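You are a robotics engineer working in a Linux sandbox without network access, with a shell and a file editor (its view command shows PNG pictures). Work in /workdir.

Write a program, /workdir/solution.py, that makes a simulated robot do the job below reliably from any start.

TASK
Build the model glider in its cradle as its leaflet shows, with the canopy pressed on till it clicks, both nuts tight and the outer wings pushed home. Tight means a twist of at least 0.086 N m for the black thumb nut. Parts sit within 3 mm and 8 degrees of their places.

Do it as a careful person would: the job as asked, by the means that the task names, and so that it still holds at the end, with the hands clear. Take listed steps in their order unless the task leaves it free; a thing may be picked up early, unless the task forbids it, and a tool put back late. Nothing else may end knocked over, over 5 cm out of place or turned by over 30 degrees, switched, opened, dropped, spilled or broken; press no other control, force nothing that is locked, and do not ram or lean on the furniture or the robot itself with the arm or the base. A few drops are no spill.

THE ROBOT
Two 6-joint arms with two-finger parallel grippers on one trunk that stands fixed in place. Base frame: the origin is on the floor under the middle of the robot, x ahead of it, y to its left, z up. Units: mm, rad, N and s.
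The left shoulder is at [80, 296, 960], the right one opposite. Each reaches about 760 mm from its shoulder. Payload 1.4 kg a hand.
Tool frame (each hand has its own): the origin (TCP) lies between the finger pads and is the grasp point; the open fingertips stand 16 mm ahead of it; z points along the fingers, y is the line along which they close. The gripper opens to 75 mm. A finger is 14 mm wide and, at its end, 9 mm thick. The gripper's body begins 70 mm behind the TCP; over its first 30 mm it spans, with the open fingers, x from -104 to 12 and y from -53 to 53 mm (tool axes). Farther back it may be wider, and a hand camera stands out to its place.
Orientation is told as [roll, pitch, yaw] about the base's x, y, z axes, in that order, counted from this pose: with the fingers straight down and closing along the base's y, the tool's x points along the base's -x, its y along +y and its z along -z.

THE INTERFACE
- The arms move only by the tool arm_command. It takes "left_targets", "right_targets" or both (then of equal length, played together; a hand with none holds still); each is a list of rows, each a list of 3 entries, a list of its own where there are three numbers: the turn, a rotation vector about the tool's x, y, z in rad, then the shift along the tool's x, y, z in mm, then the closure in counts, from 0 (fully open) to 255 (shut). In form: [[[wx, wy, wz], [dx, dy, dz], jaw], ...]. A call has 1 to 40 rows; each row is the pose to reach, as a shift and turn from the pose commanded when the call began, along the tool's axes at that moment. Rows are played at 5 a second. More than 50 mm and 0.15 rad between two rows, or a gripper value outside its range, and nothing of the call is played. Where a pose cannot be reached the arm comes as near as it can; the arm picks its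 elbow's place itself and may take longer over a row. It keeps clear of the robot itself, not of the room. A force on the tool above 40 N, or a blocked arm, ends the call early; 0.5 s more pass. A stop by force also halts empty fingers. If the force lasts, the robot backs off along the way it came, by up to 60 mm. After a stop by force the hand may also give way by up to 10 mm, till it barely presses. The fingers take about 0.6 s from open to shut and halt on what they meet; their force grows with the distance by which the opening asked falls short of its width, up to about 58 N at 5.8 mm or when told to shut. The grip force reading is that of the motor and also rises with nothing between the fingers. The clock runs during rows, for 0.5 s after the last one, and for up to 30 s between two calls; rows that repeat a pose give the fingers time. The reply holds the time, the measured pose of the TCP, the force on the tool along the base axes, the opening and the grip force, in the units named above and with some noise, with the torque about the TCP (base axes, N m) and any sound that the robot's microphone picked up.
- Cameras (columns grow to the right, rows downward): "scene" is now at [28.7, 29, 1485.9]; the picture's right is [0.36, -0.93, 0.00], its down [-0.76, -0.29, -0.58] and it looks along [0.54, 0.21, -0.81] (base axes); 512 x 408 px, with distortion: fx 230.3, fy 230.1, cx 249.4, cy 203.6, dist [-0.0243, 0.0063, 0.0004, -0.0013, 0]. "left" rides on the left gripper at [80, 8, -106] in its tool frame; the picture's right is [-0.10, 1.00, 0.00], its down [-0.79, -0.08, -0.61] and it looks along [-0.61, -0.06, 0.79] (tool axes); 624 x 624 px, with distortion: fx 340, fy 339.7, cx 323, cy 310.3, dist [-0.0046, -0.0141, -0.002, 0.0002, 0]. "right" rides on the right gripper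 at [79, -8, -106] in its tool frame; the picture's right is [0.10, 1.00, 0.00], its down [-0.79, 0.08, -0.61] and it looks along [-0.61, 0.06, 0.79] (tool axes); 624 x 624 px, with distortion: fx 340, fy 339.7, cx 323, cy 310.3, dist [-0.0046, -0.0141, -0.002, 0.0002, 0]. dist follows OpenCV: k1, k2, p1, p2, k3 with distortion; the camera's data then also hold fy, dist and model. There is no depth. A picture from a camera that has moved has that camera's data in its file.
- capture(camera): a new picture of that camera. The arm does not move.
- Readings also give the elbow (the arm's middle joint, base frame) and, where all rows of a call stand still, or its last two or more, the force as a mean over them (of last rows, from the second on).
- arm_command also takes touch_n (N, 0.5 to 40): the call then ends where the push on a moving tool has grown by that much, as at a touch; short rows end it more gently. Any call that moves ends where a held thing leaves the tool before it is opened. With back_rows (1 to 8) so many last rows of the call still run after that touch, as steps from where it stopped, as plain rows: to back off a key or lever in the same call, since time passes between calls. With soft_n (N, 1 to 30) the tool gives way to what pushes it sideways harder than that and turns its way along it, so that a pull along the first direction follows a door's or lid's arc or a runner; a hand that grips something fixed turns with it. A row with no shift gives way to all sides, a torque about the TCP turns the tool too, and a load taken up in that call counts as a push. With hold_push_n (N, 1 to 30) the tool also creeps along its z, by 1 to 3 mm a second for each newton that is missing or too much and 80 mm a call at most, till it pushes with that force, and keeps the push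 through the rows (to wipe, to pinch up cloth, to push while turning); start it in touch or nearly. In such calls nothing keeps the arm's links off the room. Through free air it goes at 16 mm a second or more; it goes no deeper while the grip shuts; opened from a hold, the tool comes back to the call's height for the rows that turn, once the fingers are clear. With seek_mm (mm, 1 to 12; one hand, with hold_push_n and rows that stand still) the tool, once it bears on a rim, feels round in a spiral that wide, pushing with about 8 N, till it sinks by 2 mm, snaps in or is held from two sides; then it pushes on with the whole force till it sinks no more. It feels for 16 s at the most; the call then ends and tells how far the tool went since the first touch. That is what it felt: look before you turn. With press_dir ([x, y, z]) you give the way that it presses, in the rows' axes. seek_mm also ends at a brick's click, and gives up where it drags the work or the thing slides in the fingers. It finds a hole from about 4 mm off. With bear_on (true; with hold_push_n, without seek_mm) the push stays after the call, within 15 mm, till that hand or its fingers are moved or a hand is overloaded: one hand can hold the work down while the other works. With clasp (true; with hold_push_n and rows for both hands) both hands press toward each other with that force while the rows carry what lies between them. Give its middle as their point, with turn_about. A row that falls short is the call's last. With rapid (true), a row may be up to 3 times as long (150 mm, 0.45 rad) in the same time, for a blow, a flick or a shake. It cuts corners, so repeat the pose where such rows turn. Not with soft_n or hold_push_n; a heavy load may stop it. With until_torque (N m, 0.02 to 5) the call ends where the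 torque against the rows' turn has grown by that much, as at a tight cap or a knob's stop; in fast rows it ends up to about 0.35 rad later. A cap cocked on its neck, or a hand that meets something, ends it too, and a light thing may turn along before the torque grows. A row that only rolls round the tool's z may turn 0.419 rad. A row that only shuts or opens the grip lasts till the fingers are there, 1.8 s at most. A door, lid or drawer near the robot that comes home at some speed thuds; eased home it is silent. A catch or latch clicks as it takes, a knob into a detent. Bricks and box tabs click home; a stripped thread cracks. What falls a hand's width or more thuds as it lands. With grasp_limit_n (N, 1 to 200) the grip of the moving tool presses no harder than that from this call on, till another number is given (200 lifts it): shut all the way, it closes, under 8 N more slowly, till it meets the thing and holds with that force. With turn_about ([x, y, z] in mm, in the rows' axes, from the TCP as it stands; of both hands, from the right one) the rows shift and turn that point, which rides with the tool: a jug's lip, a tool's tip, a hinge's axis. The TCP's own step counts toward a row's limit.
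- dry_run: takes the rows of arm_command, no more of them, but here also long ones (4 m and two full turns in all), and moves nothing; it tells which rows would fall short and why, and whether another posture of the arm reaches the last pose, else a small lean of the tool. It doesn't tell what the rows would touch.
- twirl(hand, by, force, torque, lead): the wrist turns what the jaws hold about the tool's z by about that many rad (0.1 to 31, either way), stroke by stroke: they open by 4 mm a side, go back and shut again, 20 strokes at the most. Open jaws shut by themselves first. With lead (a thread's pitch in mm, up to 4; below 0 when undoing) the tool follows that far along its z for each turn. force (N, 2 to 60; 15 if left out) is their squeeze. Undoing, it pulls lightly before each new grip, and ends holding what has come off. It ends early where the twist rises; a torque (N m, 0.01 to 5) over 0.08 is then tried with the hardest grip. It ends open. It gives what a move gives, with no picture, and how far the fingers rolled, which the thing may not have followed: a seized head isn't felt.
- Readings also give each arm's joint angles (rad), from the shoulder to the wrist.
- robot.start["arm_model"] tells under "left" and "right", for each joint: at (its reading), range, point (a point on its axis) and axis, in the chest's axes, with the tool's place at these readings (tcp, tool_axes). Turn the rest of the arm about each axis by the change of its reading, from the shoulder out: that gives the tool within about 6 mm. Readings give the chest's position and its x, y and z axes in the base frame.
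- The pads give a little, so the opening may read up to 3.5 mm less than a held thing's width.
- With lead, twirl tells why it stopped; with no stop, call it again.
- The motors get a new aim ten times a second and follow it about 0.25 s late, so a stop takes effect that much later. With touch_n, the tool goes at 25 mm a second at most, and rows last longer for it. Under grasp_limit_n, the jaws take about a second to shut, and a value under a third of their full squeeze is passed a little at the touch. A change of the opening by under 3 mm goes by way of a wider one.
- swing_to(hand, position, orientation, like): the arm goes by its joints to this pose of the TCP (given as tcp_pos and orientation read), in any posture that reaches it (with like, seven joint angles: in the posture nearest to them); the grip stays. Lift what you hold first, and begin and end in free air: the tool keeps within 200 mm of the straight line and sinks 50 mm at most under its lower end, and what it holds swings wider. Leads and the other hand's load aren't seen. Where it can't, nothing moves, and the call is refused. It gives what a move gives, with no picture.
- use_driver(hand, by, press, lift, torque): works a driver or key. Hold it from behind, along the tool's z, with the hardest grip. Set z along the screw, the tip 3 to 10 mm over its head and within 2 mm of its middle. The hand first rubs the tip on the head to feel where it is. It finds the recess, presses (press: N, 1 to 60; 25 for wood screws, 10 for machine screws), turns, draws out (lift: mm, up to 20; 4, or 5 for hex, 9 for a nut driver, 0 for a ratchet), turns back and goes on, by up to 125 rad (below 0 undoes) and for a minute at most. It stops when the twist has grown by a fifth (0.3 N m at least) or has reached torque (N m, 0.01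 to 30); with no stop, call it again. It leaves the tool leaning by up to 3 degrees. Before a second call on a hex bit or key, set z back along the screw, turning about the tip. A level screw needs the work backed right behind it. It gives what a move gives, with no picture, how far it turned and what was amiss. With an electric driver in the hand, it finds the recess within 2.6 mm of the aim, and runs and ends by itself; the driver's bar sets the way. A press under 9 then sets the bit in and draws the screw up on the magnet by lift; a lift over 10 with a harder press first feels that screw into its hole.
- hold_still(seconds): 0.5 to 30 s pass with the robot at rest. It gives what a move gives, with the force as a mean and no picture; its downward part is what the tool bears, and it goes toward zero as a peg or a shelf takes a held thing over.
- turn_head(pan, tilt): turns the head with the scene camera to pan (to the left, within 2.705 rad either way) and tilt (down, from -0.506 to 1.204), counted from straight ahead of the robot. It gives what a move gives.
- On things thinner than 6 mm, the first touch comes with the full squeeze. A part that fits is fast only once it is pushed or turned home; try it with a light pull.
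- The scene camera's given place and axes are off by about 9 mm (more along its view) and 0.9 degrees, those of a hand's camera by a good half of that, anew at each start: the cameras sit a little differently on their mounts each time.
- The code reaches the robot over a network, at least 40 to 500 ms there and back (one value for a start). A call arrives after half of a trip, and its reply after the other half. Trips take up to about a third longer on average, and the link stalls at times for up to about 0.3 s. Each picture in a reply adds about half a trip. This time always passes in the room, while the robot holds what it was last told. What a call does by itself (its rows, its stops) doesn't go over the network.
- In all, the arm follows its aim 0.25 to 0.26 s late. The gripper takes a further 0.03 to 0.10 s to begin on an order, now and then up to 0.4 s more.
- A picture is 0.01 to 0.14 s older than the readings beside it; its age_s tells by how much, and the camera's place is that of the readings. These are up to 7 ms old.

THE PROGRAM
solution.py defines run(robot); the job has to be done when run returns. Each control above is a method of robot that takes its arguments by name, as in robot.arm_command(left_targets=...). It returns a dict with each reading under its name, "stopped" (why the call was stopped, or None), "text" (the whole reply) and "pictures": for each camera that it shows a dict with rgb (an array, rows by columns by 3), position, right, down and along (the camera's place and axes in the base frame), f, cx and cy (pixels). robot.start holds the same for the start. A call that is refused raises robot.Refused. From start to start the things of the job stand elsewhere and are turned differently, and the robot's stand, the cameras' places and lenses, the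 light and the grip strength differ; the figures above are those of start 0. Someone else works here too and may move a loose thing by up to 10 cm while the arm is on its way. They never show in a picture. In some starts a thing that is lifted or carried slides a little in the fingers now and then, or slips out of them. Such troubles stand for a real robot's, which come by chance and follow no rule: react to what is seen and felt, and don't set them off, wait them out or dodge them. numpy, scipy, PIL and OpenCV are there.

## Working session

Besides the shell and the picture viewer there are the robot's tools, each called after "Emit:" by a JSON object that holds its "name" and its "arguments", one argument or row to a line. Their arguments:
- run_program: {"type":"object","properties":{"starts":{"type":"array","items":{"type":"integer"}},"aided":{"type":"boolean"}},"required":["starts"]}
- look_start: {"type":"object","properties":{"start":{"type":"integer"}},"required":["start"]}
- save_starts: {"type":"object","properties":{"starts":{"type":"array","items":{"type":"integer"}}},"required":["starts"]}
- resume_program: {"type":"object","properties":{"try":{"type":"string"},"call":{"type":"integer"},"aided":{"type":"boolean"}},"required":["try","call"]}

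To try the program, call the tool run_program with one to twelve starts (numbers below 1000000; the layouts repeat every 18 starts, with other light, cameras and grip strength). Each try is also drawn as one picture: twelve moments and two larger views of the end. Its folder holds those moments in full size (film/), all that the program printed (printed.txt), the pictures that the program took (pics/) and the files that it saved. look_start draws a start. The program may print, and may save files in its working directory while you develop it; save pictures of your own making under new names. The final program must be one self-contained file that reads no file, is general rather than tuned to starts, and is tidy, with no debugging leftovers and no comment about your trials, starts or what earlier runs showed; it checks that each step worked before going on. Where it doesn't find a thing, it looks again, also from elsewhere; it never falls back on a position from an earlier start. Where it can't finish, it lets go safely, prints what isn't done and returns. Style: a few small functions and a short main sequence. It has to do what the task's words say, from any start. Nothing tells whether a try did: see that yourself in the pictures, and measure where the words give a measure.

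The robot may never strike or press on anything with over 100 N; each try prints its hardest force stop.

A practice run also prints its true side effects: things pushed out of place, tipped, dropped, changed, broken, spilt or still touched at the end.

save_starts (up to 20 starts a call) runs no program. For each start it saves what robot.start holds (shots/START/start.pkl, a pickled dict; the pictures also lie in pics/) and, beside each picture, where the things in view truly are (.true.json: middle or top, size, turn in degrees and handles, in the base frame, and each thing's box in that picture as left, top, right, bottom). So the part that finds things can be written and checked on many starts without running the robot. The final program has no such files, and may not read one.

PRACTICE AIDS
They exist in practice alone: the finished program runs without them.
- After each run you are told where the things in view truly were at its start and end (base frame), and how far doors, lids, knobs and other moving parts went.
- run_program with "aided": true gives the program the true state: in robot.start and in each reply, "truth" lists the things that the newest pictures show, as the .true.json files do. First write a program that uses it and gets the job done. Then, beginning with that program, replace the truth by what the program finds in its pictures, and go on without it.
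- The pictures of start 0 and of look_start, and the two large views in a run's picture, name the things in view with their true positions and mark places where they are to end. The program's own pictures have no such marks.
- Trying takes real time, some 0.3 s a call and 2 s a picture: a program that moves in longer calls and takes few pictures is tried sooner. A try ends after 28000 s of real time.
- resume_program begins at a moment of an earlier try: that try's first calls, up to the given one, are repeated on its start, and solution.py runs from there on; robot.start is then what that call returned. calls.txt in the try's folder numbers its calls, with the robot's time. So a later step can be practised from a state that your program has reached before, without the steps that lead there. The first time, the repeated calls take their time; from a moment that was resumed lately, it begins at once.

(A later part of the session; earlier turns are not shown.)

Emit:
{"name": "run_program", "arguments": {
  "starts": [174,175,176,177,178,179,180,181,182,183],
  "aided": true
}}

```text
start 174: the program ran to its end; ended at 885 s after 362 calls; force stops 0; side effects: none; picture: runs/033_start174/film.png
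truly, at the start (base frame, mm): white fuselage middle [622.0, -354.0, 783.0], turned -88.0 degrees; brass nose weight middle [522.0, 228.0, 752.0], turned 11.0 degrees; yellow flight battery middle [358.0, 183.0, 752.0], turned -174.0 degrees; white wing centre middle [492.0, -166.0, 763.0], turned -102.0 degrees; orange tailplane middle [577.0, -184.0, 761.0], turned -102.0 degrees; grey motor pod middle [523.0, 96.0, 769.0], turned 123.0 degrees; blue fin middle [632.0, 28.0, 782.0], turned -88.0 degrees; red outer wing middle [385.0, -252.0, 763.0], turned -94.0 degrees; green outer wing middle [404.0, 50.0, 763.0], turned -93.0 degrees; blue canopy middle [440.0, 225.0, 751.0], turned 16.0 degrees; black thumb nut middle [531.0, 170.0, 745.0], turned 13.0 degrees; black thumb nut middle [587.0, 223.0, 745.0], turned -62.0 degrees; red wing's holder middle [385.0, -240.0, 749.0], turned -94.0 degrees; tailplane holder middle [536.0, -176.0, 749.0], turned -102.0 degrees; wing jig middle [439.0, 530.0, 763.0], turned -90.0 degrees; green wing's holder middle [403.0, 38.0, 749.0], turned -93.0 degrees
truly, at the end (base frame, mm): white fuselage middle [622.0, -354.0, 783.0], turned -88.0 degrees; brass nose weight middle [522.0, 228.0, 752.0], turned 11.0 degrees; yellow flight battery middle [362.0, 182.0, 752.0], turned -174.0 degrees; white wing centre middle [492.0, -166.0, 763.0], turned -102.0 degrees; orange tailplane middle [577.0, -184.0, 761.0], turned -102.0 degrees; grey motor pod middle [535.0, 63.0, 756.0], turned 159.0 degrees; blue fin middle [632.0, 28.0, 782.0], turned -88.0 degrees; red outer wing middle [385.0, -252.0, 763.0], turned -94.0 degrees; green outer wing middle [404.0, 50.0, 763.0], turned -93.0 degrees; blue canopy middle [440.0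, 225.0, 751.0], turned 16.0 degrees; black thumb nut middle [531.0, 170.0, 745.0], turned 13.0 degrees; black thumb nut middle [587.0, 223.0, 745.0], turned -62.0 degrees; wing jig middle [439.0, 530.0, 763.0], turned -90.0 degrees; red wing's holder middle [385.0, -240.0, 749.0], turned -94.0 degrees; brass joiner tube middle [577.0, 530.0, 762.0], turned -90.0 degrees
362 END t=1380 cpu=273

start 175: the program ran to its end; ended at 571 s after 261 calls; force stops 0; side effects: none; picture: runs/033_start175/film.png
truly, at the start (base frame, mm): white fuselage middle [421.0, -330.0, 783.0], turned -91.0 degrees; brass nose weight middle [527.0, 124.0, 752.0], turned -156.0 degrees; yellow flight battery middle [394.0, 190.0, 752.0], turned 180.0 degrees; white wing centre middle [481.0, -203.0, 763.0], turned -59.0 degrees; orange tailplane middle [556.0, -159.0, 761.0], turned -59.0 degrees; grey motor pod middle [442.0, 31.0, 769.0], turned -84.0 degrees; blue fin middle [601.0, 52.0, 782.0], turned -86.0 degrees; red outer wing middle [326.0, -142.0, 763.0], turned -119.0 degrees; green outer wing middle [320.0, 160.0, 763.0], turned -94.0 degrees; blue canopy middle [301.0, 312.0, 751.0], turned -171.0 degrees; black thumb nut middle [522.0, 286.0, 745.0], turned -92.0 degrees; black thumb nut middle [606.0, 216.0, 745.0], turned -121.0 degrees; red wing's holder middle [332.0, -132.0, 749.0], turned -119.0 degrees; green wing's holder middle [319.0, 148.0, 749.0], turned -94.0 degrees; tailplane holder middle [520.0, -180.0, 749.0], turned -59.0 degrees; fuselage holder middle [428.0, -330.0, 756.0], turned -91.0 degrees
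truly, at the end (base frame, mm): white fuselage middle [421.0, -330.0, 783.0], turned -91.0 degrees; brass nose weight middle [527.0, 124.0, 752.0], turned -156.0 degrees; yellow flight battery middle [396.0, 190.0, 752.0], turned 178.0 degrees; white wing centre middle [481.0, -203.0, 763.0], turned -59.0 degrees; orange tailplane middle [556.0, -159.0, 761.0], turned -59.0 degrees; grey motor pod middle [427.0, 299.0, 769.0], turned -46.0 degrees; blue fin middle [601.0, 52.0, 782.0], turned -86.0 degrees; red outer wing middle [326.0, -142.0, 763.0], turned -119.0 degrees; green outer wing middle [320.0, 160.0, 763.0], turned -94.0 degrees; blue canopy middle [301.0, 312.0, 751.0], turned -171.0 degrees; black thumb nut middle [522.0, 286.0, 745.0], turned -92.0 degrees; black thumb nut middle [606.0, 216.0, 745.0], turned -121.0 degrees; wing jig middle [389.0, 580.0, 763.0], turned -90.0 degrees; fuselage holder middle [428.0, -330.0, 756.0], turned -91.0 degrees; brass joiner tube middle [527.0, 580.0, 762.0], turned -90.0 degrees; spruce spar middle [550.0, 580.0, 761.0], turned -90.0 degrees
261 END t=1072 cpu=201

start 176: the program ran to its end; ended at 1011 s after 324 calls; force stops 0; side effects: none; picture: runs/033_start176/film.png
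truly, at the start (base frame, mm): white fuselage middle [434.0, -367.0, 783.0], turned -85.0 degrees; brass nose weight middle [412.0, -18.0, 752.0], turned 35.0 degrees; yellow flight battery middle [278.0, 230.0, 752.0], turned 5.0 degrees; white wing centre middle [380.0, -193.0, 763.0], turned -105.0 degrees; orange tailplane middle [464.0, -216.0, 761.0], turned -105.0 degrees; grey motor pod middle [410.0, 271.0, 769.0], turned 176.0 degrees; blue fin middle [496.0, 38.0, 782.0], turned -84.0 degrees; red outer wing middle [257.0, -231.0, 763.0], turned -86.0 degrees; green outer wing middle [263.0, 89.0, 763.0], turned -81.0 degrees; blue canopy middle [359.0, 57.0, 751.0], turned -16.0 degrees; black thumb nut middle [357.0, 161.0, 745.0], turned -165.0 degrees; black thumb nut middle [546.0, 84.0, 745.0], turned 158.0 degrees; wing jig middle [339.0, 530.0, 763.0], turned -90.0 degrees; red wing's holder middle [257.0, -219.0, 749.0], turned -86.0 degrees; tailplane holder middle [423.0, -205.0, 749.0], turned -105.0 degrees; brass joiner tube middle [477.0, 530.0, 762.0], turned -90.0 degrees
truly, at the end (base frame, mm): white fuselage middle [434.0, -367.0, 783.0], turned -85.0 degrees; brass nose weight middle [412.0, -18.0, 752.0], turned 35.0 degrees; yellow flight battery middle [278.0, 230.0, 752.0], turned 5.0 degrees; white wing centre middle [380.0, -193.0, 763.0], turned -105.0 degrees; orange tailplane middle [464.0, -216.0, 761.0], turned -105.0 degrees; grey motor pod middle [433.0, 214.0, 756.0], turned 161.0 degrees; blue fin middle [496.0, 38.0, 782.0], turned -84.0 degrees; red outer wing middle [257.0, -231.0, 763.0], turned -86.0 degrees; green outer wing middle [263.0, 89.0, 763.0], turned -81.0 degrees; blue canopy middle [359.0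, 57.0, 751.0], turned -16.0 degrees; black thumb nut middle [357.0, 161.0, 745.0], turned -165.0 degrees; black thumb nut middle [546.0, 84.0, 745.0], turned 158.0 degrees; wing jig middle [339.0, 530.0, 763.0], turned -90.0 degrees; brass joiner tube middle [477.0, 530.0, 762.0], turned -90.0 degrees; spruce spar middle [500.0, 530.0, 761.0], turned -90.0 degrees; fuselage holder middle [440.0, -367.0, 756.0], turned -85.0 degrees
324 END t=1523 cpu=361

start 177: the program ran to its end; ended at 620 s after 221 calls; force stops 0; side effects: none; picture: runs/033_start177/film.png
truly, at the start (base frame, mm): white fuselage middle [488.0, -317.0, 783.0], turned -96.0 degrees; brass nose weight middle [357.0, 287.0, 752.0], turned 175.0 degrees; yellow flight battery middle [229.0, 343.0, 752.0], turned 153.0 degrees; white wing centre middle [424.0, -180.0, 763.0], turned -87.0 degrees; orange tailplane middle [511.0, -175.0, 761.0], turned -87.0 degrees; grey motor pod middle [389.0, 119.0, 769.0], turned 17.0 degrees; blue fin middle [499.0, 78.0, 782.0], turned -90.0 degrees; red outer wing middle [301.0, -167.0, 763.0], turned -76.0 degrees; green outer wing middle [287.0, 113.0, 763.0], turned -101.0 degrees; blue canopy middle [465.0, 264.0, 751.0], turned 118.0 degrees; black thumb nut middle [381.0, 235.0, 745.0], turned 129.0 degrees; black thumb nut middle [558.0, 64.0, 745.0], turned 149.0 degrees; red wing's holder middle [298.0, -155.0, 749.0], turned -76.0 degrees; wing jig middle [339.0, 580.0, 763.0], turned -90.0 degrees; tailplane holder middle [469.0, -178.0, 749.0], turned -87.0 degrees; brass joiner tube middle [477.0, 580.0, 762.0], turned -90.0 degrees
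truly, at the end (base frame, mm): white fuselage middle [488.0, -317.0, 783.0], turned -96.0 degrees; brass nose weight middle [357.0, 287.0, 752.0], turned 175.0 degrees; yellow flight battery middle [229.0, 343.0, 752.0], turned 153.0 degrees; white wing centre middle [424.0, -180.0, 763.0], turned -87.0 degrees; orange tailplane middle [511.0, -175.0, 761.0], turned -87.0 degrees; grey motor pod middle [398.0, 161.0, 769.0], turned -90.0 degrees; blue fin middle [500.0, 78.0, 782.0], turned -90.0 degrees; red outer wing middle [301.0, -167.0, 763.0], turned -76.0 degrees; green outer wing middle [287.0, 113.0, 763.0], turned -101.0 degrees; blue canopy middle [465.0, 264.0, 751.0], turned 118.0 degrees; black thumb nut middle [381.0, 235.0, 745.0], turned 129.0 degrees; black thumb nut middle [558.0, 64.0, 745.0], turned 149.0 degrees; wing jig middle [339.0, 580.0, 763.0], turned -90.0 degrees; brass joiner tube middle [477.0, 580.0, 762.0], turned -90.0 degrees; spruce spar middle [500.0, 580.0, 761.0], turned -90.0 degrees; spruce spar middle [523.0, 580.0, 761.0], turned -90.0 degrees
221 END t=1278 cpu=286

start 178: the program ran to its end; ended at 611 s after 205 calls; force stops 0; side effects: none; picture: runs/033_start178/film.png
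truly, at the start (base frame, mm): white fuselage middle [512.0, -334.0, 783.0], turned -84.0 degrees; brass nose weight middle [377.0, 37.0, 752.0], turned 100.0 degrees; yellow flight battery middle [427.0, 347.0, 752.0], turned 86.0 degrees; white wing centre middle [403.0, -159.0, 763.0], turned -125.0 degrees; orange tailplane middle [475.0, -209.0, 761.0], turned -125.0 degrees; grey motor pod middle [470.0, 102.0, 769.0], turned -38.0 degrees; blue fin middle [516.0, 39.0, 782.0], turned -88.0 degrees; red outer wing middle [257.0, -145.0, 763.0], turned -90.0 degrees; green outer wing middle [283.0, 198.0, 763.0], turned -91.0 degrees; blue canopy middle [388.0, 134.0, 751.0], turned -2.0 degrees; black thumb nut middle [451.0, 170.0, 745.0], turned -115.0 degrees; black thumb nut middle [558.0, 113.0, 745.0], turned 89.0 degrees; tailplane holder middle [440.0, -185.0, 749.0], turned -125.0 degrees; red wing's holder middle [257.0, -133.0, 749.0], turned -90.0 degrees; wing jig middle [339.0, 580.0, 763.0], turned -90.0 degrees; fuselage holder middle [519.0, -333.0, 756.0], turned -84.0 degrees
truly, at the end (base frame, mm): white fuselage middle [512.0, -334.0, 783.0], turned -84.0 degrees; brass nose weight middle [377.0, 37.0, 752.0], turned 100.0 degrees; yellow flight battery middle [427.0, 347.0, 752.0], turned 86.0 degrees; white wing centre middle [403.0, -159.0, 763.0], turned -125.0 degrees; orange tailplane middle [475.0, -209.0, 761.0], turned -125.0 degrees; grey motor pod middle [456.0, 228.0, 754.0], turned -42.0 degrees; blue fin middle [516.0, 39.0, 782.0], turned -88.0 degrees; red outer wing middle [257.0, -145.0, 763.0], turned -90.0 degrees; green outer wing middle [283.0, 198.0, 763.0], turned -91.0 degrees; blue canopy middle [391.0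, 133.0, 751.0], turned -3.0 degrees; black thumb nut middle [451.0, 170.0, 745.0], turned -115.0 degrees; wing jig middle [339.0, 580.0, 763.0], turned -90.0 degrees; brass joiner tube middle [477.0, 580.0, 762.0], turned -90.0 degrees; spruce spar middle [500.0, 580.0, 761.0], turned -90.0 degrees; spruce spar middle [523.0, 580.0, 761.0], turned -90.0 degrees; stick holder middle [525.0, 580.0, 751.0], turned -90.0 degrees
205 END t=1228 cpu=262

start 179: the program ran to its end; ended at 812 s after 253 calls; force stops 0; side effects: none; picture: runs/033_start179/film.png
truly, at the start (base frame, mm): white fuselage middle [499.0, -374.0, 783.0], turned -91.0 degrees; brass nose weight middle [359.0, 180.0, 752.0], turned 57.0 degrees; yellow flight battery middle [565.0, 170.0, 752.0], turned 151.0 degrees; white wing centre middle [481.0, -203.0, 763.0], turned -79.0 degrees; orange tailplane middle [566.0, -187.0, 761.0], turned -79.0 degrees; grey motor pod middle [581.0, 255.0, 769.0], turned -165.0 degrees; blue fin middle [574.0, 32.0, 782.0], turned -87.0 degrees; red outer wing middle [382.0, -239.0, 763.0], turned -91.0 degrees; green outer wing middle [370.0, 70.0, 763.0], turned -90.0 degrees; blue canopy middle [459.0, 165.0, 751.0], turned -28.0 degrees; black thumb nut middle [491.0, 65.0, 745.0], turned -117.0 degrees; red wing's holder middle [382.0, -227.0, 749.0], turned -91.0 degrees; wing jig middle [439.0, 530.0, 763.0], turned -90.0 degrees; tailplane holder middle [525.0, -195.0, 749.0], turned -79.0 degrees; fuselage holder middle [505.0, -374.0, 756.0], turned -91.0 degrees; brass joiner tube middle [577.0, 530.0, 762.0], turned -90.0 degrees
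truly, at the end (base frame, mm): white fuselage middle [499.0, -374.0, 783.0], turned -91.0 degrees; brass nose weight middle [359.0, 180.0, 752.0], turned 57.0 degrees; yellow flight battery middle [565.0, 170.0, 752.0], turned 151.0 degrees; white wing centre middle [481.0, -203.0, 763.0], turned -79.0 degrees; orange tailplane middle [566.0, -187.0, 761.0], turned -79.0 degrees; grey motor pod middle [426.0, 221.0, 754.0], turned 4.0 degrees; blue fin middle [574.0, 32.0, 782.0], turned -87.0 degrees; red outer wing middle [382.0, -239.0, 763.0], turned -91.0 degrees; green outer wing middle [370.0, 70.0, 763.0], turned -90.0 degrees; blue canopy middle [460.0, 165.0, 751.0], turned -31.0 degrees; black thumb nut middle [496.0, 259.0, 745.0], turned 156.0 degrees; black thumb nut middle [491.0, 65.0, 745.0], turned -117.0 degrees; wing jig middle [439.0, 530.0, 763.0], turned -90.0 degrees; fuselage holder middle [505.0, -374.0, 756.0], turned -91.0 degrees; fifth rib middle [359.0, 827.0, 762.0], turned 0.0 degrees; red wing's holder middle [382.0, -227.0, 749.0], turned -91.0 degrees
253 END t=1446 cpu=350

start 180: the program ran to its end; ended at 626 s after 204 calls; force stops 0; side effects: none; picture: runs/033_start180/film.png
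truly, at the start (base frame, mm): white fuselage middle [506.0, -175.0, 783.0], turned -95.0 degrees; brass nose weight middle [495.0, 285.0, 752.0], turned -49.0 degrees; yellow flight battery middle [510.0, 197.0, 752.0], turned 170.0 degrees; white wing centre middle [520.0, -14.0, 763.0], turned -93.0 degrees; orange tailplane middle [607.0, -18.0, 761.0], turned -93.0 degrees; grey motor pod middle [452.0, 191.0, 769.0], turned 91.0 degrees; blue fin middle [640.0, 196.0, 782.0], turned -75.0 degrees; red outer wing middle [388.0, -23.0, 763.0], turned -91.0 degrees; green outer wing middle [377.0, 286.0, 763.0], turned -92.0 degrees; blue canopy middle [401.0, 446.0, 751.0], turned 16.0 degrees; black thumb nut middle [469.0, 450.0, 745.0], turned 14.0 degrees; black thumb nut middle [508.0, 415.0, 745.0], turned -89.0 degrees; red wing's holder middle [388.0, -11.0, 749.0], turned -91.0 degrees; green wing's holder middle [377.0, 274.0, 749.0], turned -92.0 degrees; fuselage holder middle [512.0, -175.0, 756.0], turned -95.0 degrees; tailplane holder middle [565.0, -16.0, 749.0], turned -93.0 degrees
truly, at the end (base frame, mm): white fuselage middle [506.0, -175.0, 783.0], turned -95.0 degrees; brass nose weight middle [495.0, 285.0, 752.0], turned -49.0 degrees; yellow flight battery middle [510.0, 197.0, 752.0], turned 170.0 degrees; white wing centre middle [520.0, -14.0, 763.0], turned -93.0 degrees; orange tailplane middle [607.0, -18.0, 761.0], turned -93.0 degrees; grey motor pod middle [475.0, 351.0, 769.0], turned -90.0 degrees; blue fin middle [640.0, 196.0, 782.0], turned -75.0 degrees; red outer wing middle [388.0, -23.0, 763.0], turned -91.0 degrees; green outer wing middle [377.0, 286.0, 763.0], turned -92.0 degrees; blue canopy middle [401.0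, 446.0, 751.0], turned 16.0 degrees; black thumb nut middle [469.0, 450.0, 745.0], turned 14.0 degrees; black thumb nut middle [508.0, 415.0, 745.0], turned -89.0 degrees; wing jig middle [439.0, 730.0, 763.0], turned -90.0 degrees; green wing's holder middle [377.0, 274.0, 749.0], turned -92.0 degrees
204 END t=1269 cpu=287

start 181: the program ran to its end; ended at 559 s after 246 calls; force stops 0; side effects: none; picture: runs/033_start181/film.png
truly, at the start (base frame, mm): white fuselage middle [521.0, -233.0, 783.0], turned -92.0 degrees; brass nose weight middle [381.0, 431.0, 752.0], turned -156.0 degrees; yellow flight battery middle [353.0, 62.0, 752.0], turned -23.0 degrees; white wing centre middle [497.0, -81.0, 763.0], turned -99.0 degrees; orange tailplane middle [583.0, -94.0, 761.0], turned -99.0 degrees; grey motor pod middle [496.0, 217.0, 769.0], turned 54.0 degrees; blue fin middle [633.0, 153.0, 782.0], turned -82.0 degrees; red outer wing middle [353.0, -82.0, 763.0], turned -96.0 degrees; green outer wing middle [369.0, 188.0, 763.0], turned -64.0 degrees; blue canopy middle [476.0, 383.0, 751.0], turned 47.0 degrees; black thumb nut middle [620.0, 378.0, 745.0], turned -77.0 degrees; black thumb nut middle [587.0, 294.0, 745.0], turned -72.0 degrees; red wing's holder middle [354.0, -70.0, 749.0], turned -96.0 degrees; green wing's holder middle [374.0, 177.0, 749.0], turned -64.0 degrees; tailplane holder middle [541.0, -88.0, 749.0], turned -99.0 degrees; fuselage holder middle [528.0, -233.0, 756.0], turned -92.0 degrees
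truly, at the end (base frame, mm): white fuselage middle [521.0, -233.0, 783.0], turned -92.0 degrees; brass nose weight middle [381.0, 431.0, 752.0], turned -156.0 degrees; yellow flight battery middle [353.0, 62.0, 752.0], turned -23.0 degrees; white wing centre middle [497.0, -81.0, 763.0], turned -99.0 degrees; orange tailplane middle [583.0, -94.0, 761.0], turned -99.0 degrees; grey motor pod middle [474.0, 219.0, 769.0], turned -47.0 degrees; blue fin middle [633.0, 153.0, 782.0], turned -82.0 degrees; red outer wing middle [353.0, -82.0, 763.0], turned -96.0 degrees; green outer wing middle [369.0, 188.0, 763.0], turned -64.0 degrees; blue canopy middle [476.0, 383.0, 751.0], turned 47.0 degrees; black thumb nut middle [587.0, 294.0, 745.0], turned -72.0 degrees; wing jig middle [439.0, 680.0, 763.0], turned -90.0 degrees
246 END t=1100 cpu=206

start 182: the program ran to its end; ended at 589 s after 224 calls; force stops 0; side effects: none; picture: runs/033_start182/film.png
truly, at the start (base frame, mm): white fuselage middle [477.0, -384.0, 783.0], turned -86.0 degrees; brass nose weight middle [514.0, 49.0, 752.0], turned -68.0 degrees; yellow flight battery middle [487.0, 6.0, 752.0], turned 106.0 degrees; white wing centre middle [484.0, -225.0, 763.0], turned -87.0 degrees; orange tailplane middle [571.0, -220.0, 761.0], turned -87.0 degrees; grey motor pod middle [635.0, 181.0, 769.0], turned -80.0 degrees; blue fin middle [607.0, -6.0, 782.0], turned -87.0 degrees; red outer wing middle [366.0, -213.0, 763.0], turned -92.0 degrees; green outer wing middle [382.0, 115.0, 763.0], turned -83.0 degrees; blue canopy middle [500.0, 163.0, 751.0], turned -80.0 degrees; black thumb nut middle [507.0, 241.0, 745.0], turned 150.0 degrees; black thumb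 nut middle [573.0, 133.0, 745.0], turned -84.0 degrees; red wing's holder middle [367.0, -201.0, 749.0], turned -92.0 degrees; wing jig middle [439.0, 530.0, 763.0], turned -90.0 degrees; tailplane holder middle [529.0, -222.0, 749.0], turned -87.0 degrees; fuselage holder middle [484.0, -383.0, 756.0], turned -86.0 degrees
truly, at the end (base frame, mm): white fuselage middle [477.0, -384.0, 783.0], turned -86.0 degrees; brass nose weight middle [514.0, 49.0, 752.0], turned -68.0 degrees; yellow flight battery middle [487.0, 6.0, 752.0], turned 106.0 degrees; white wing centre middle [484.0, -225.0, 763.0], turned -87.0 degrees; orange tailplane middle [571.0, -220.0, 761.0], turned -87.0 degrees; grey motor pod middle [397.0, 274.0, 769.0], turned -43.0 degrees; blue fin middle [607.0, -6.0, 782.0], turned -87.0 degrees; red outer wing middle [366.0, -213.0, 763.0], turned -92.0 degrees; green outer wing middle [382.0, 115.0, 763.0], turned -83.0 degrees; blue canopy middle [500.0, 163.0, 751.0], turned -80.0 degrees; black thumb nut middle [507.0, 241.0, 745.0], turned 150.0 degrees; black thumb nut middle [573.0, 133.0, 745.0], turned -84.0 degrees; wing jig middle [439.0, 530.0, 763.0], turned -90.0 degrees; fuselage holder middle [484.0, -383.0, 756.0], turned -86.0 degrees; brass joiner tube middle [577.0, 530.0, 762.0], turned -90.0 degrees; red wing's holder middle [367.0, -201.0, 749.0], turned -92.0 degrees
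224 END t=1018 cpu=167

start 183: the program ran to its end; ended at 482 s after 156 calls; force stops 0; side effects: none; picture: runs/033_start183/film.png
truly, at the start (base frame, mm): white fuselage middle [564.0, -285.0, 783.0], turned -85.0 degrees; brass nose weight middle [570.0, 287.0, 752.0], turned -75.0 degrees; yellow flight battery middle [556.0, 382.0, 752.0], turned 107.0 degrees; white wing centre middle [519.0, -110.0, 763.0], turned -117.0 degrees; orange tailplane middle [597.0, -149.0, 761.0], turned -117.0 degrees; grey motor pod middle [463.0, 328.0, 769.0], turned -110.0 degrees; blue fin middle [578.0, 112.0, 782.0], turned -60.0 degrees; red outer wing middle [396.0, -117.0, 763.0], turned -105.0 degrees; green outer wing middle [385.0, 185.0, 763.0], turned -113.0 degrees; blue canopy middle [384.0, 375.0, 751.0], turned 171.0 degrees; black thumb nut middle [670.0, 344.0, 745.0], turned -67.0 degrees; black thumb nut middle [618.0, 270.0, 745.0], turned -47.0 degrees; wing jig middle [439.0, 630.0, 763.0], turned -90.0 degrees; green wing's holder middle [380.0, 174.0, 749.0], turned -113.0 degrees; brass joiner tube middle [577.0, 630.0, 762.0], turned -90.0 degrees; fuselage holder middle [571.0, -284.0, 756.0], turned -85.0 degrees
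truly, at the end (base frame, mm): white fuselage middle [564.0, -285.0, 783.0], turned -85.0 degrees; brass nose weight middle [570.0, 287.0, 752.0], turned -75.0 degrees; yellow flight battery middle [556.0, 382.0, 752.0], turned 107.0 degrees; white wing centre middle [519.0, -110.0, 763.0], turned -117.0 degrees; orange tailplane middle [597.0, -149.0, 761.0], turned -117.0 degrees; grey motor pod middle [482.0, 324.0, 756.0], turned 143.0 degrees; blue fin middle [578.0, 112.0, 782.0], turned -60.0 degrees; red outer wing middle [396.0, -117.0, 763.0], turned -105.0 degrees; green outer wing middle [385.0, 185.0, 763.0], turned -113.0 degrees; blue canopy middle [384.0, 375.0, 751.0], turned 171.0 degrees; black thumb nut middle [670.0, 344.0, 745.0], turned -67.0 degrees; black thumb nut middle [618.0, 270.0, 745.0], turned -47.0 degrees; wing jig middle [439.0, 630.0, 763.0], turned -90.0 degrees
156 END t=1000 cpu=202
```

```bash
cd /workdir; ls runs | tail -15; grep -E "TROUBLE|SKIP|STOPPED|PINNED|STOPOVER|BALANCE|Traceback" runs/033_start*/notes.txt | cut -c1-220 | head -120
```

```text
032_start169
032_start170
032_start171
032_start172
032_start173
033_start174
033_start175
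033_start176
033_start177
033_start178
033_start179
033_start180
033_start181
033_start182
033_start183
runs/033_start174/notes.txt:64 SKIP TIPPING !!
runs/033_start174/notes.txt:68 STOPOVER pod right 3.4 [515.8 68.5 740.0 0.0 0.0 -1.6] !!
runs/033_start174/notes.txt:75 TROUBLE pod the pod lies elsewhere !!
runs/033_start174/notes.txt:75 STOPOVER pod left 1.7 [312.3 85.9 740.0 0.0 0.0 0.0] !!
runs/033_start174/notes.txt:99 BALANCE -1.1 !!
runs/033_start174/notes.txt:119 SKIP STANDS !!
runs/033_start174/notes.txt:127 TROUBLE pod the right arm was stopped: out of reach !!
runs/033_start174/notes.txt:144 SKIP TIPPING !!
runs/033_start174/notes.txt:162 SKIP STANDS !!
runs/033_start174/notes.txt:176 SKIP TIPPING !!
runs/033_start174/notes.txt:181 STOPOVER pod left 2.2 [497.0 281.2 740.0 0.0 0.0 1.6] !!
runs/033_start174/notes.txt:183 TROUBLE pod the pod lies elsewhere !!
runs/033_start174/notes.txt:183 STOPOVER pod right 1.7 [527.8 38.9 747.7 -1.2 -0.7 0.0] !!
runs/033_start174/notes.txt:208 STOPOVER pod left 2.7 [513.2 67.4 740.0 0.0 0.0 -0.8] !!
runs/033_start174/notes.txt:232 BALANCE 0.1 !!
runs/033_start174/notes.txt:247 SKIP STANDS !!
runs/033_start174/notes.txt:263 SKIP TIPPING !!
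runs/033_start174/notes.txt:275 TROUBLE pod the pod is not where it was !!
runs/033_start174/notes.txt:360 TROUBLE pod what looked like the pod is not !!
runs/033_start174/notes.txt:360 TROUBLE pod could not be found (time) !!
runs/033_start174/notes.txt:360 STOPPED could not be found (time) !!
runs/033_start175/notes.txt:67 SKIP TIPPING !!
runs/033_start175/notes.txt:78 TROUBLE pod the pod is not where it was !!
runs/033_start175/notes.txt:115 PINNED pod 2 [426.7 299.6 748.7] [0.53 0.84 0.14]  !!
runs/033_start175/notes.txt:115 STOPOVER pod left 2.1 [418.5 301.3 740.0 0.0 0.0 1.6] !!
runs/033_start175/notes.txt:142 BALANCE 0.2 !!
runs/033_start175/notes.txt:147 SKIP STANDS !!
runs/033_start175/notes.txt:163 SKIP TIPPING !!
runs/033_start175/notes.txt:168 STOPOVER pod left 1.0 [418.5 301.3 740.0 0.0 0.0 1.6] !!
runs/033_start175/notes.txt:174 TROUBLE pod the pod is not where it was !!
runs/033_start175/notes.txt:191 PINNED pod 2 [418.8 302.7 749.3] [0.53 0.84 0.12]  !!
runs/033_start175/notes.txt:191 STOPOVER pod left 1.9 [430.4 330.9 747.5 1.2 -0.7 0.0] !!
runs/033_start175/notes.txt:217 STOPOVER pod left 1.6 [415.9 302.4 740.0 0.0 0.0 0.8] !!
runs/033_start175/notes.txt:241 BALANCE -0.5 !!
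runs/033_start175/notes.txt:259 SKIP STANDS !!
runs/033_start176/notes.txt:65 SKIP TIPPING !!
runs/033_start176/notes.txt:70 STOPOVER pod left 2.2 [406.1 232.2 740.0 0.0 0.0 0.8] !!
runs/033_start176/notes.txt:76 TROUBLE pod the pod is not where it was !!
runs/033_start176/notes.txt:85 PINNED pod 2 [403.3 233.9 747.9] [0.50 0.85 0.15]  !!
runs/033_start176/notes.txt:85 STOPOVER pod left 2.6 [408.7 231.1 740.0 0.0 0.0 1.6] !!
runs/033_start176/notes.txt:112 BALANCE -0.4 !!
runs/033_start176/notes.txt:129 SKIP STANDS !!
runs/033_start176/notes.txt:144 SKIP TIPPING !!
runs/033_start176/notes.txt:155 TROUBLE pod the pod is not where it was !!
runs/033_start176/notes.txt:242 TROUBLE pod what looked like the pod is not !!
runs/033_start176/notes.txt:322 TROUBLE pod the pod could not be found !!
runs/033_start176/notes.txt:322 STOPPED the pod could not be found !!
runs/033_start177/notes.txt:71 SKIP TIPPING !!
runs/033_start177/notes.txt:78 TROUBLE pod the pod lies elsewhere !!
runs/033_start177/notes.txt:78 STOPOVER pod left 3.1 [390.9 157.9 740.0 0.0 0.0 0.8] !!
runs/033_start177/notes.txt:99 BALANCE 1.1 !!
runs/033_start177/notes.txt:104 TROUBLE pod the pod lies elsewhere !!
runs/033_start177/notes.txt:104 STOPOVER pod left 2.0 [388.3 340.5 740.0 0.0 0.0 0.0] !!
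runs/033_start177/notes.txt:108 TROUBLE pod the pod lies elsewhere !!
runs/033_start177/notes.txt:108 STOPOVER pod left 2.8 [390.9 157.9 740.0 0.0 0.0 0.8] !!
runs/033_start177/notes.txt:128 BALANCE 0.7 !!
runs/033_start177/notes.txt:133 SKIP STANDS !!
runs/033_start177/notes.txt:148 SKIP TIPPING !!
runs/033_start177/notes.txt:155 TROUBLE pod the pod lies elsewhere !!
runs/033_start177/notes.txt:155 STOPOVER pod left 1.9 [389.8 160.5 740.0 0.0 0.0 0.0] !!
runs/033_start177/notes.txt:179 BALANCE 0.8 !!
runs/033_start177/notes.txt:186 TROUBLE pod the pod lies elsewhere !!
runs/033_start177/notes.txt:186 STOPOVER pod left 1.9 [389.8 160.5 740.0 0.0 0.0 0.0] !!
runs/033_start177/notes.txt:190 TROUBLE pod the pod lies elsewhere !!
runs/033_start177/notes.txt:190 STOPOVER pod left 1.8 [389.8 160.5 740.0 0.0 0.0 0.0] !!
runs/033_start177/notes.txt:214 BALANCE 0.4 !!
runs/033_start177/notes.txt:219 SKIP STANDS !!
runs/033_start178/notes.txt:72 SKIP TIPPING !!
runs/033_start178/notes.txt:79 TROUBLE pod the pod lies elsewhere !!
runs/033_start178/notes.txt:79 STOPOVER pod left 2.0 [409.2 265.2 740.0 0.0 0.0 0.0] !!
runs/033_start178/notes.txt:105 BALANCE 0.1 !!
runs/033_start178/notes.txt:114 TROUBLE pod the pod lies elsewhere !!
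runs/033_start178/notes.txt:114 STOPOVER pod left 2.2 [409.2 265.2 740.0 0.0 0.0 0.0] !!
runs/033_start178/notes.txt:137 BALANCE 1.0 !!
runs/033_start178/notes.txt:144 TROUBLE pod the pod lies elsewhere !!
runs/033_start178/notes.txt:144 STOPOVER pod left 1.7 [410.3 262.6 740.0 0.0 0.0 0.8] !!
runs/033_start178/notes.txt:168 BALANCE 1.7 !!
runs/033_start178/notes.txt:175 TROUBLE pod the pod lies elsewhere !!
runs/033_start178/notes.txt:175 STOPOVER pod left 2.1 [409.2 265.2 740.0 0.0 0.0 0.0] !!
runs/033_start178/notes.txt:188 TROUBLE pod the pod does not sit in the fingers as it should !!
runs/033_start178/notes.txt:188 STOPPED the pod does not sit in the fingers as it should !!
runs/033_start179/notes.txt:73 SKIP TIPPING !!
runs/033_start179/notes.txt:78 STOPOVER pod left 2.3 [395.4 251.5 740.0 0.0 0.0 0.8] !!
runs/033_start179/notes.txt:84 TROUBLE pod the pod is not where it was !!
runs/033_start179/notes.txt:166 TROUBLE pod the pod is not where it was !!
runs/033_start179/notes.txt:197 PINNED pod 2 [397.2 253.9 748.2] [0.51 0.85 0.12]  !!
runs/033_start179/notes.txt:197 STOPOVER pod left 1.8 [409.9 280.0 747.5 1.2 -0.7 0.0] !!
runs/033_start179/notes.txt:221 STOPOVER pod left 1.7 [395.4 251.5 740.0 0.0 0.0 0.8] !!
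runs/033_start179/notes.txt:242 BALANCE 0.8 !!
runs/033_start179/notes.txt:251 TROUBLE pod the pod is not where it was !!
runs/033_start179/notes.txt:251 TROUBLE pod could not be found (time) !!
runs/033_start179/notes.txt:251 STOPPED could not be found (time) !!
runs/033_start180/notes.txt:111 SKIP TIPPING !!
runs/033_start180/notes.txt:118 TROUBLE pod the pod lies elsewhere !!
runs/033_start180/notes.txt:118 STOPOVER pod left 1.6 [461.2 340.7 740.0 0.0 0.0 0.0] !!
runs/033_start180/notes.txt:140 BALANCE -0.1 !!
runs/033_start180/notes.txt:149 TROUBLE pod the pod lies elsewhere !!
runs/033_start180/notes.txt:149 STOPOVER pod left 2.5 [461.2 340.7 740.0 0.0 0.0 0.0] !!
runs/033_start180/notes.txt:168 BALANCE -0.2 !!
runs/033_start180/notes.txt:175 TROUBLE pod the pod lies elsewhere !!
runs/033_start180/notes.txt:175 STOPOVER pod left 3.2 [461.2 340.7 740.0 0.0 0.0 0.0] !!
runs/033_start180/notes.txt:197 BALANCE 0.0 !!
runs/033_start180/notes.txt:202 SKIP STANDS !!
runs/033_start181/notes.txt:61 SKIP TIPPING !!
runs/033_start181/notes.txt:68 TROUBLE pod the pod lies elsewhere !!
runs/033_start181/notes.txt:68 STOPOVER pod left 1.8 [471.7 202.4 747.7 -1.4 -0.2 -0.6] !!
runs/033_start181/notes.txt:91 STOPOVER pod left 1.8 [479.0 231.8 740.0 0.0 0.0 -0.8] !!
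runs/033_start181/notes.txt:116 BALANCE 0.1 !!
runs/033_start181/notes.txt:121 SKIP STANDS !!
runs/033_start181/notes.txt:136 SKIP TIPPING !!
runs/033_start181/notes.txt:147 TROUBLE pod the pod is not where it was !!
runs/033_start181/notes.txt:180 PINNED pod 1 [507.9 201.4 757.5] [0.50 0.85 0.16]  !!
runs/033_start181/notes.txt:180 STOPOVER pod left 1.6 [479.0 226.6 740.0 0.0 0.0 0.8] !!
runs/033_start181/notes.txt:199 TROUBLE pod the pod does not sit in the fingers as it should !!
runs/033_start181/notes.txt:215 TROUBLE pod the pod lies elsewhere !!
runs/033_start181/notes.txt:215 STOPOVER pod left 2.0 [479.0 226.6 740.0 0.0 0.0 0.8] !!
runs/033_start181/notes.txt:239 BALANCE -2.5 !!
runs/033_start181/notes.txt:244 SKIP STANDS !!
runs/033_start182/notes.txt:64 SKIP TIPPING !!
runs/033_start182/notes.txt:71 TROUBLE pod the pod lies elsewhere !!
```

```bash
cd /workdir; cat dev/x8.py; cat dev/x0.py; cat dev/build.py; wc src/*.py
```

```text
def experiment(bench):
    bench.find_cradle()
    for arm in bench.arms: arm.renew_aim()
    for arm in bench.arms: bench.calibrate(arm)
    bench.survey(list(bench.parts.values())); bench.stand_place = bench.parts['fin'].holder.pose; snapshot(bench, 'surveyed')
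    pod, rng = bench.parts['pod'], np.random.default_rng(int(abs(bench.parts['pod'].middle[0]) * 1000))
    real = bench.survey
    def survey(parts):
        if time.time() - T0 > 1250: raise Trouble('could not be found (time)')
        real(parts)
    bench.survey = survey
    def tip(bench, pod):
        spots = free_spots(bench, pod)
        ends = [pod.lying, *[pose(spots[0], rz(y)) for y in HEADINGS]]
        for k in rng.permutation(len(ends)):
            plan = best_plan(bench.arms, pod, pod.lying, ends[k][None], LIFT, bench.obstacles(pod))
            if plan: break
        else: raise Trouble('no tip plan')
        arm = plan.arm; take(bench, pod, arm, plan.grip)
        tool = plan.goal @ plan.grip.tool
        bench.travel(arm, arm.solve(raised(tool, 30))); say('SKIP TIPPING', loud=True)
        with suppress(OutOfReach):
            arm.line_to(pose((0, 0, 10)) @ tool @ pose(turn=rx(0.35 * rng.choice([1, -1]))))
        arm.open_to(60); arm.load = None; pod.put(plan.goal, None); pod.rest = pod.upright; pod.grasped = None; take_off(bench, arm)
    def rise(bench, pod):
        plan = find_way(bench, pod)
        if first[0]: first[0] = False; straddle(bench, pod, plan.arm, plan.grip); take_off(bench, plan.arm)
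        if pod.rest is not pod.upright: say('SKIP STILL DOWN', loud=True); raise Trouble('down, with a plan')
        say('SKIP STANDS', loud=True)
    while time.time() - T0 < 950:
        try:
            persist(tip, bench, pod, 2); first = [True]; pod.misses = []
            persist(rise, bench, pod, 5)
        except Trouble as trouble:
            say('STOPPED', trouble, loud=True); break
    withdraw(bench)
experiment = None
"""build.py final | build.py EXPERIMENT.py [state.pkl]"""
import sys,re,base64,pickle; sys.path.insert(0,'/workdir/dev')
import lib
t=lib.clean(lib.text())
if sys.argv[1]=='final':
    t=''.join(l for l in t.splitlines(True) if not l.rstrip().endswith('#dev'))
else:
    st=open(sys.argv[2],'rb').read() if len(sys.argv)>2 else None
    if len(sys.argv)>3: d=pickle.loads(st);d['call']=int(sys.argv[3]);st=pickle.dumps(d)
    t+='\n\n'+open('/workdir/dev/harness.py').read()+'\nSTATE=%r\n'%(st and base64.b64encode(st))+open(sys.argv[1]).read()
    if st: print('resume at call',pickle.loads(st)['call'])
compile(t,'s','exec');open('/workdir/solution.py','w').write(t)
    18     76    574 src/00_head.py
   157    841   7322 src/10_geometry.py
   166   1410   9670 src/20_models.py
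   225   1640  13288 src/30_vision.py
   244   1627  13477 src/40_arm.py
   194   1562  11728 src/45_parts.py
   221   1519  12973 src/50_bench.py
   213   1924  13892 src/55_plan.py
   602   3749  30037 src/60_skills.py
   161    764   6760 src/70_main.py
  2201  15112 119721 total
```

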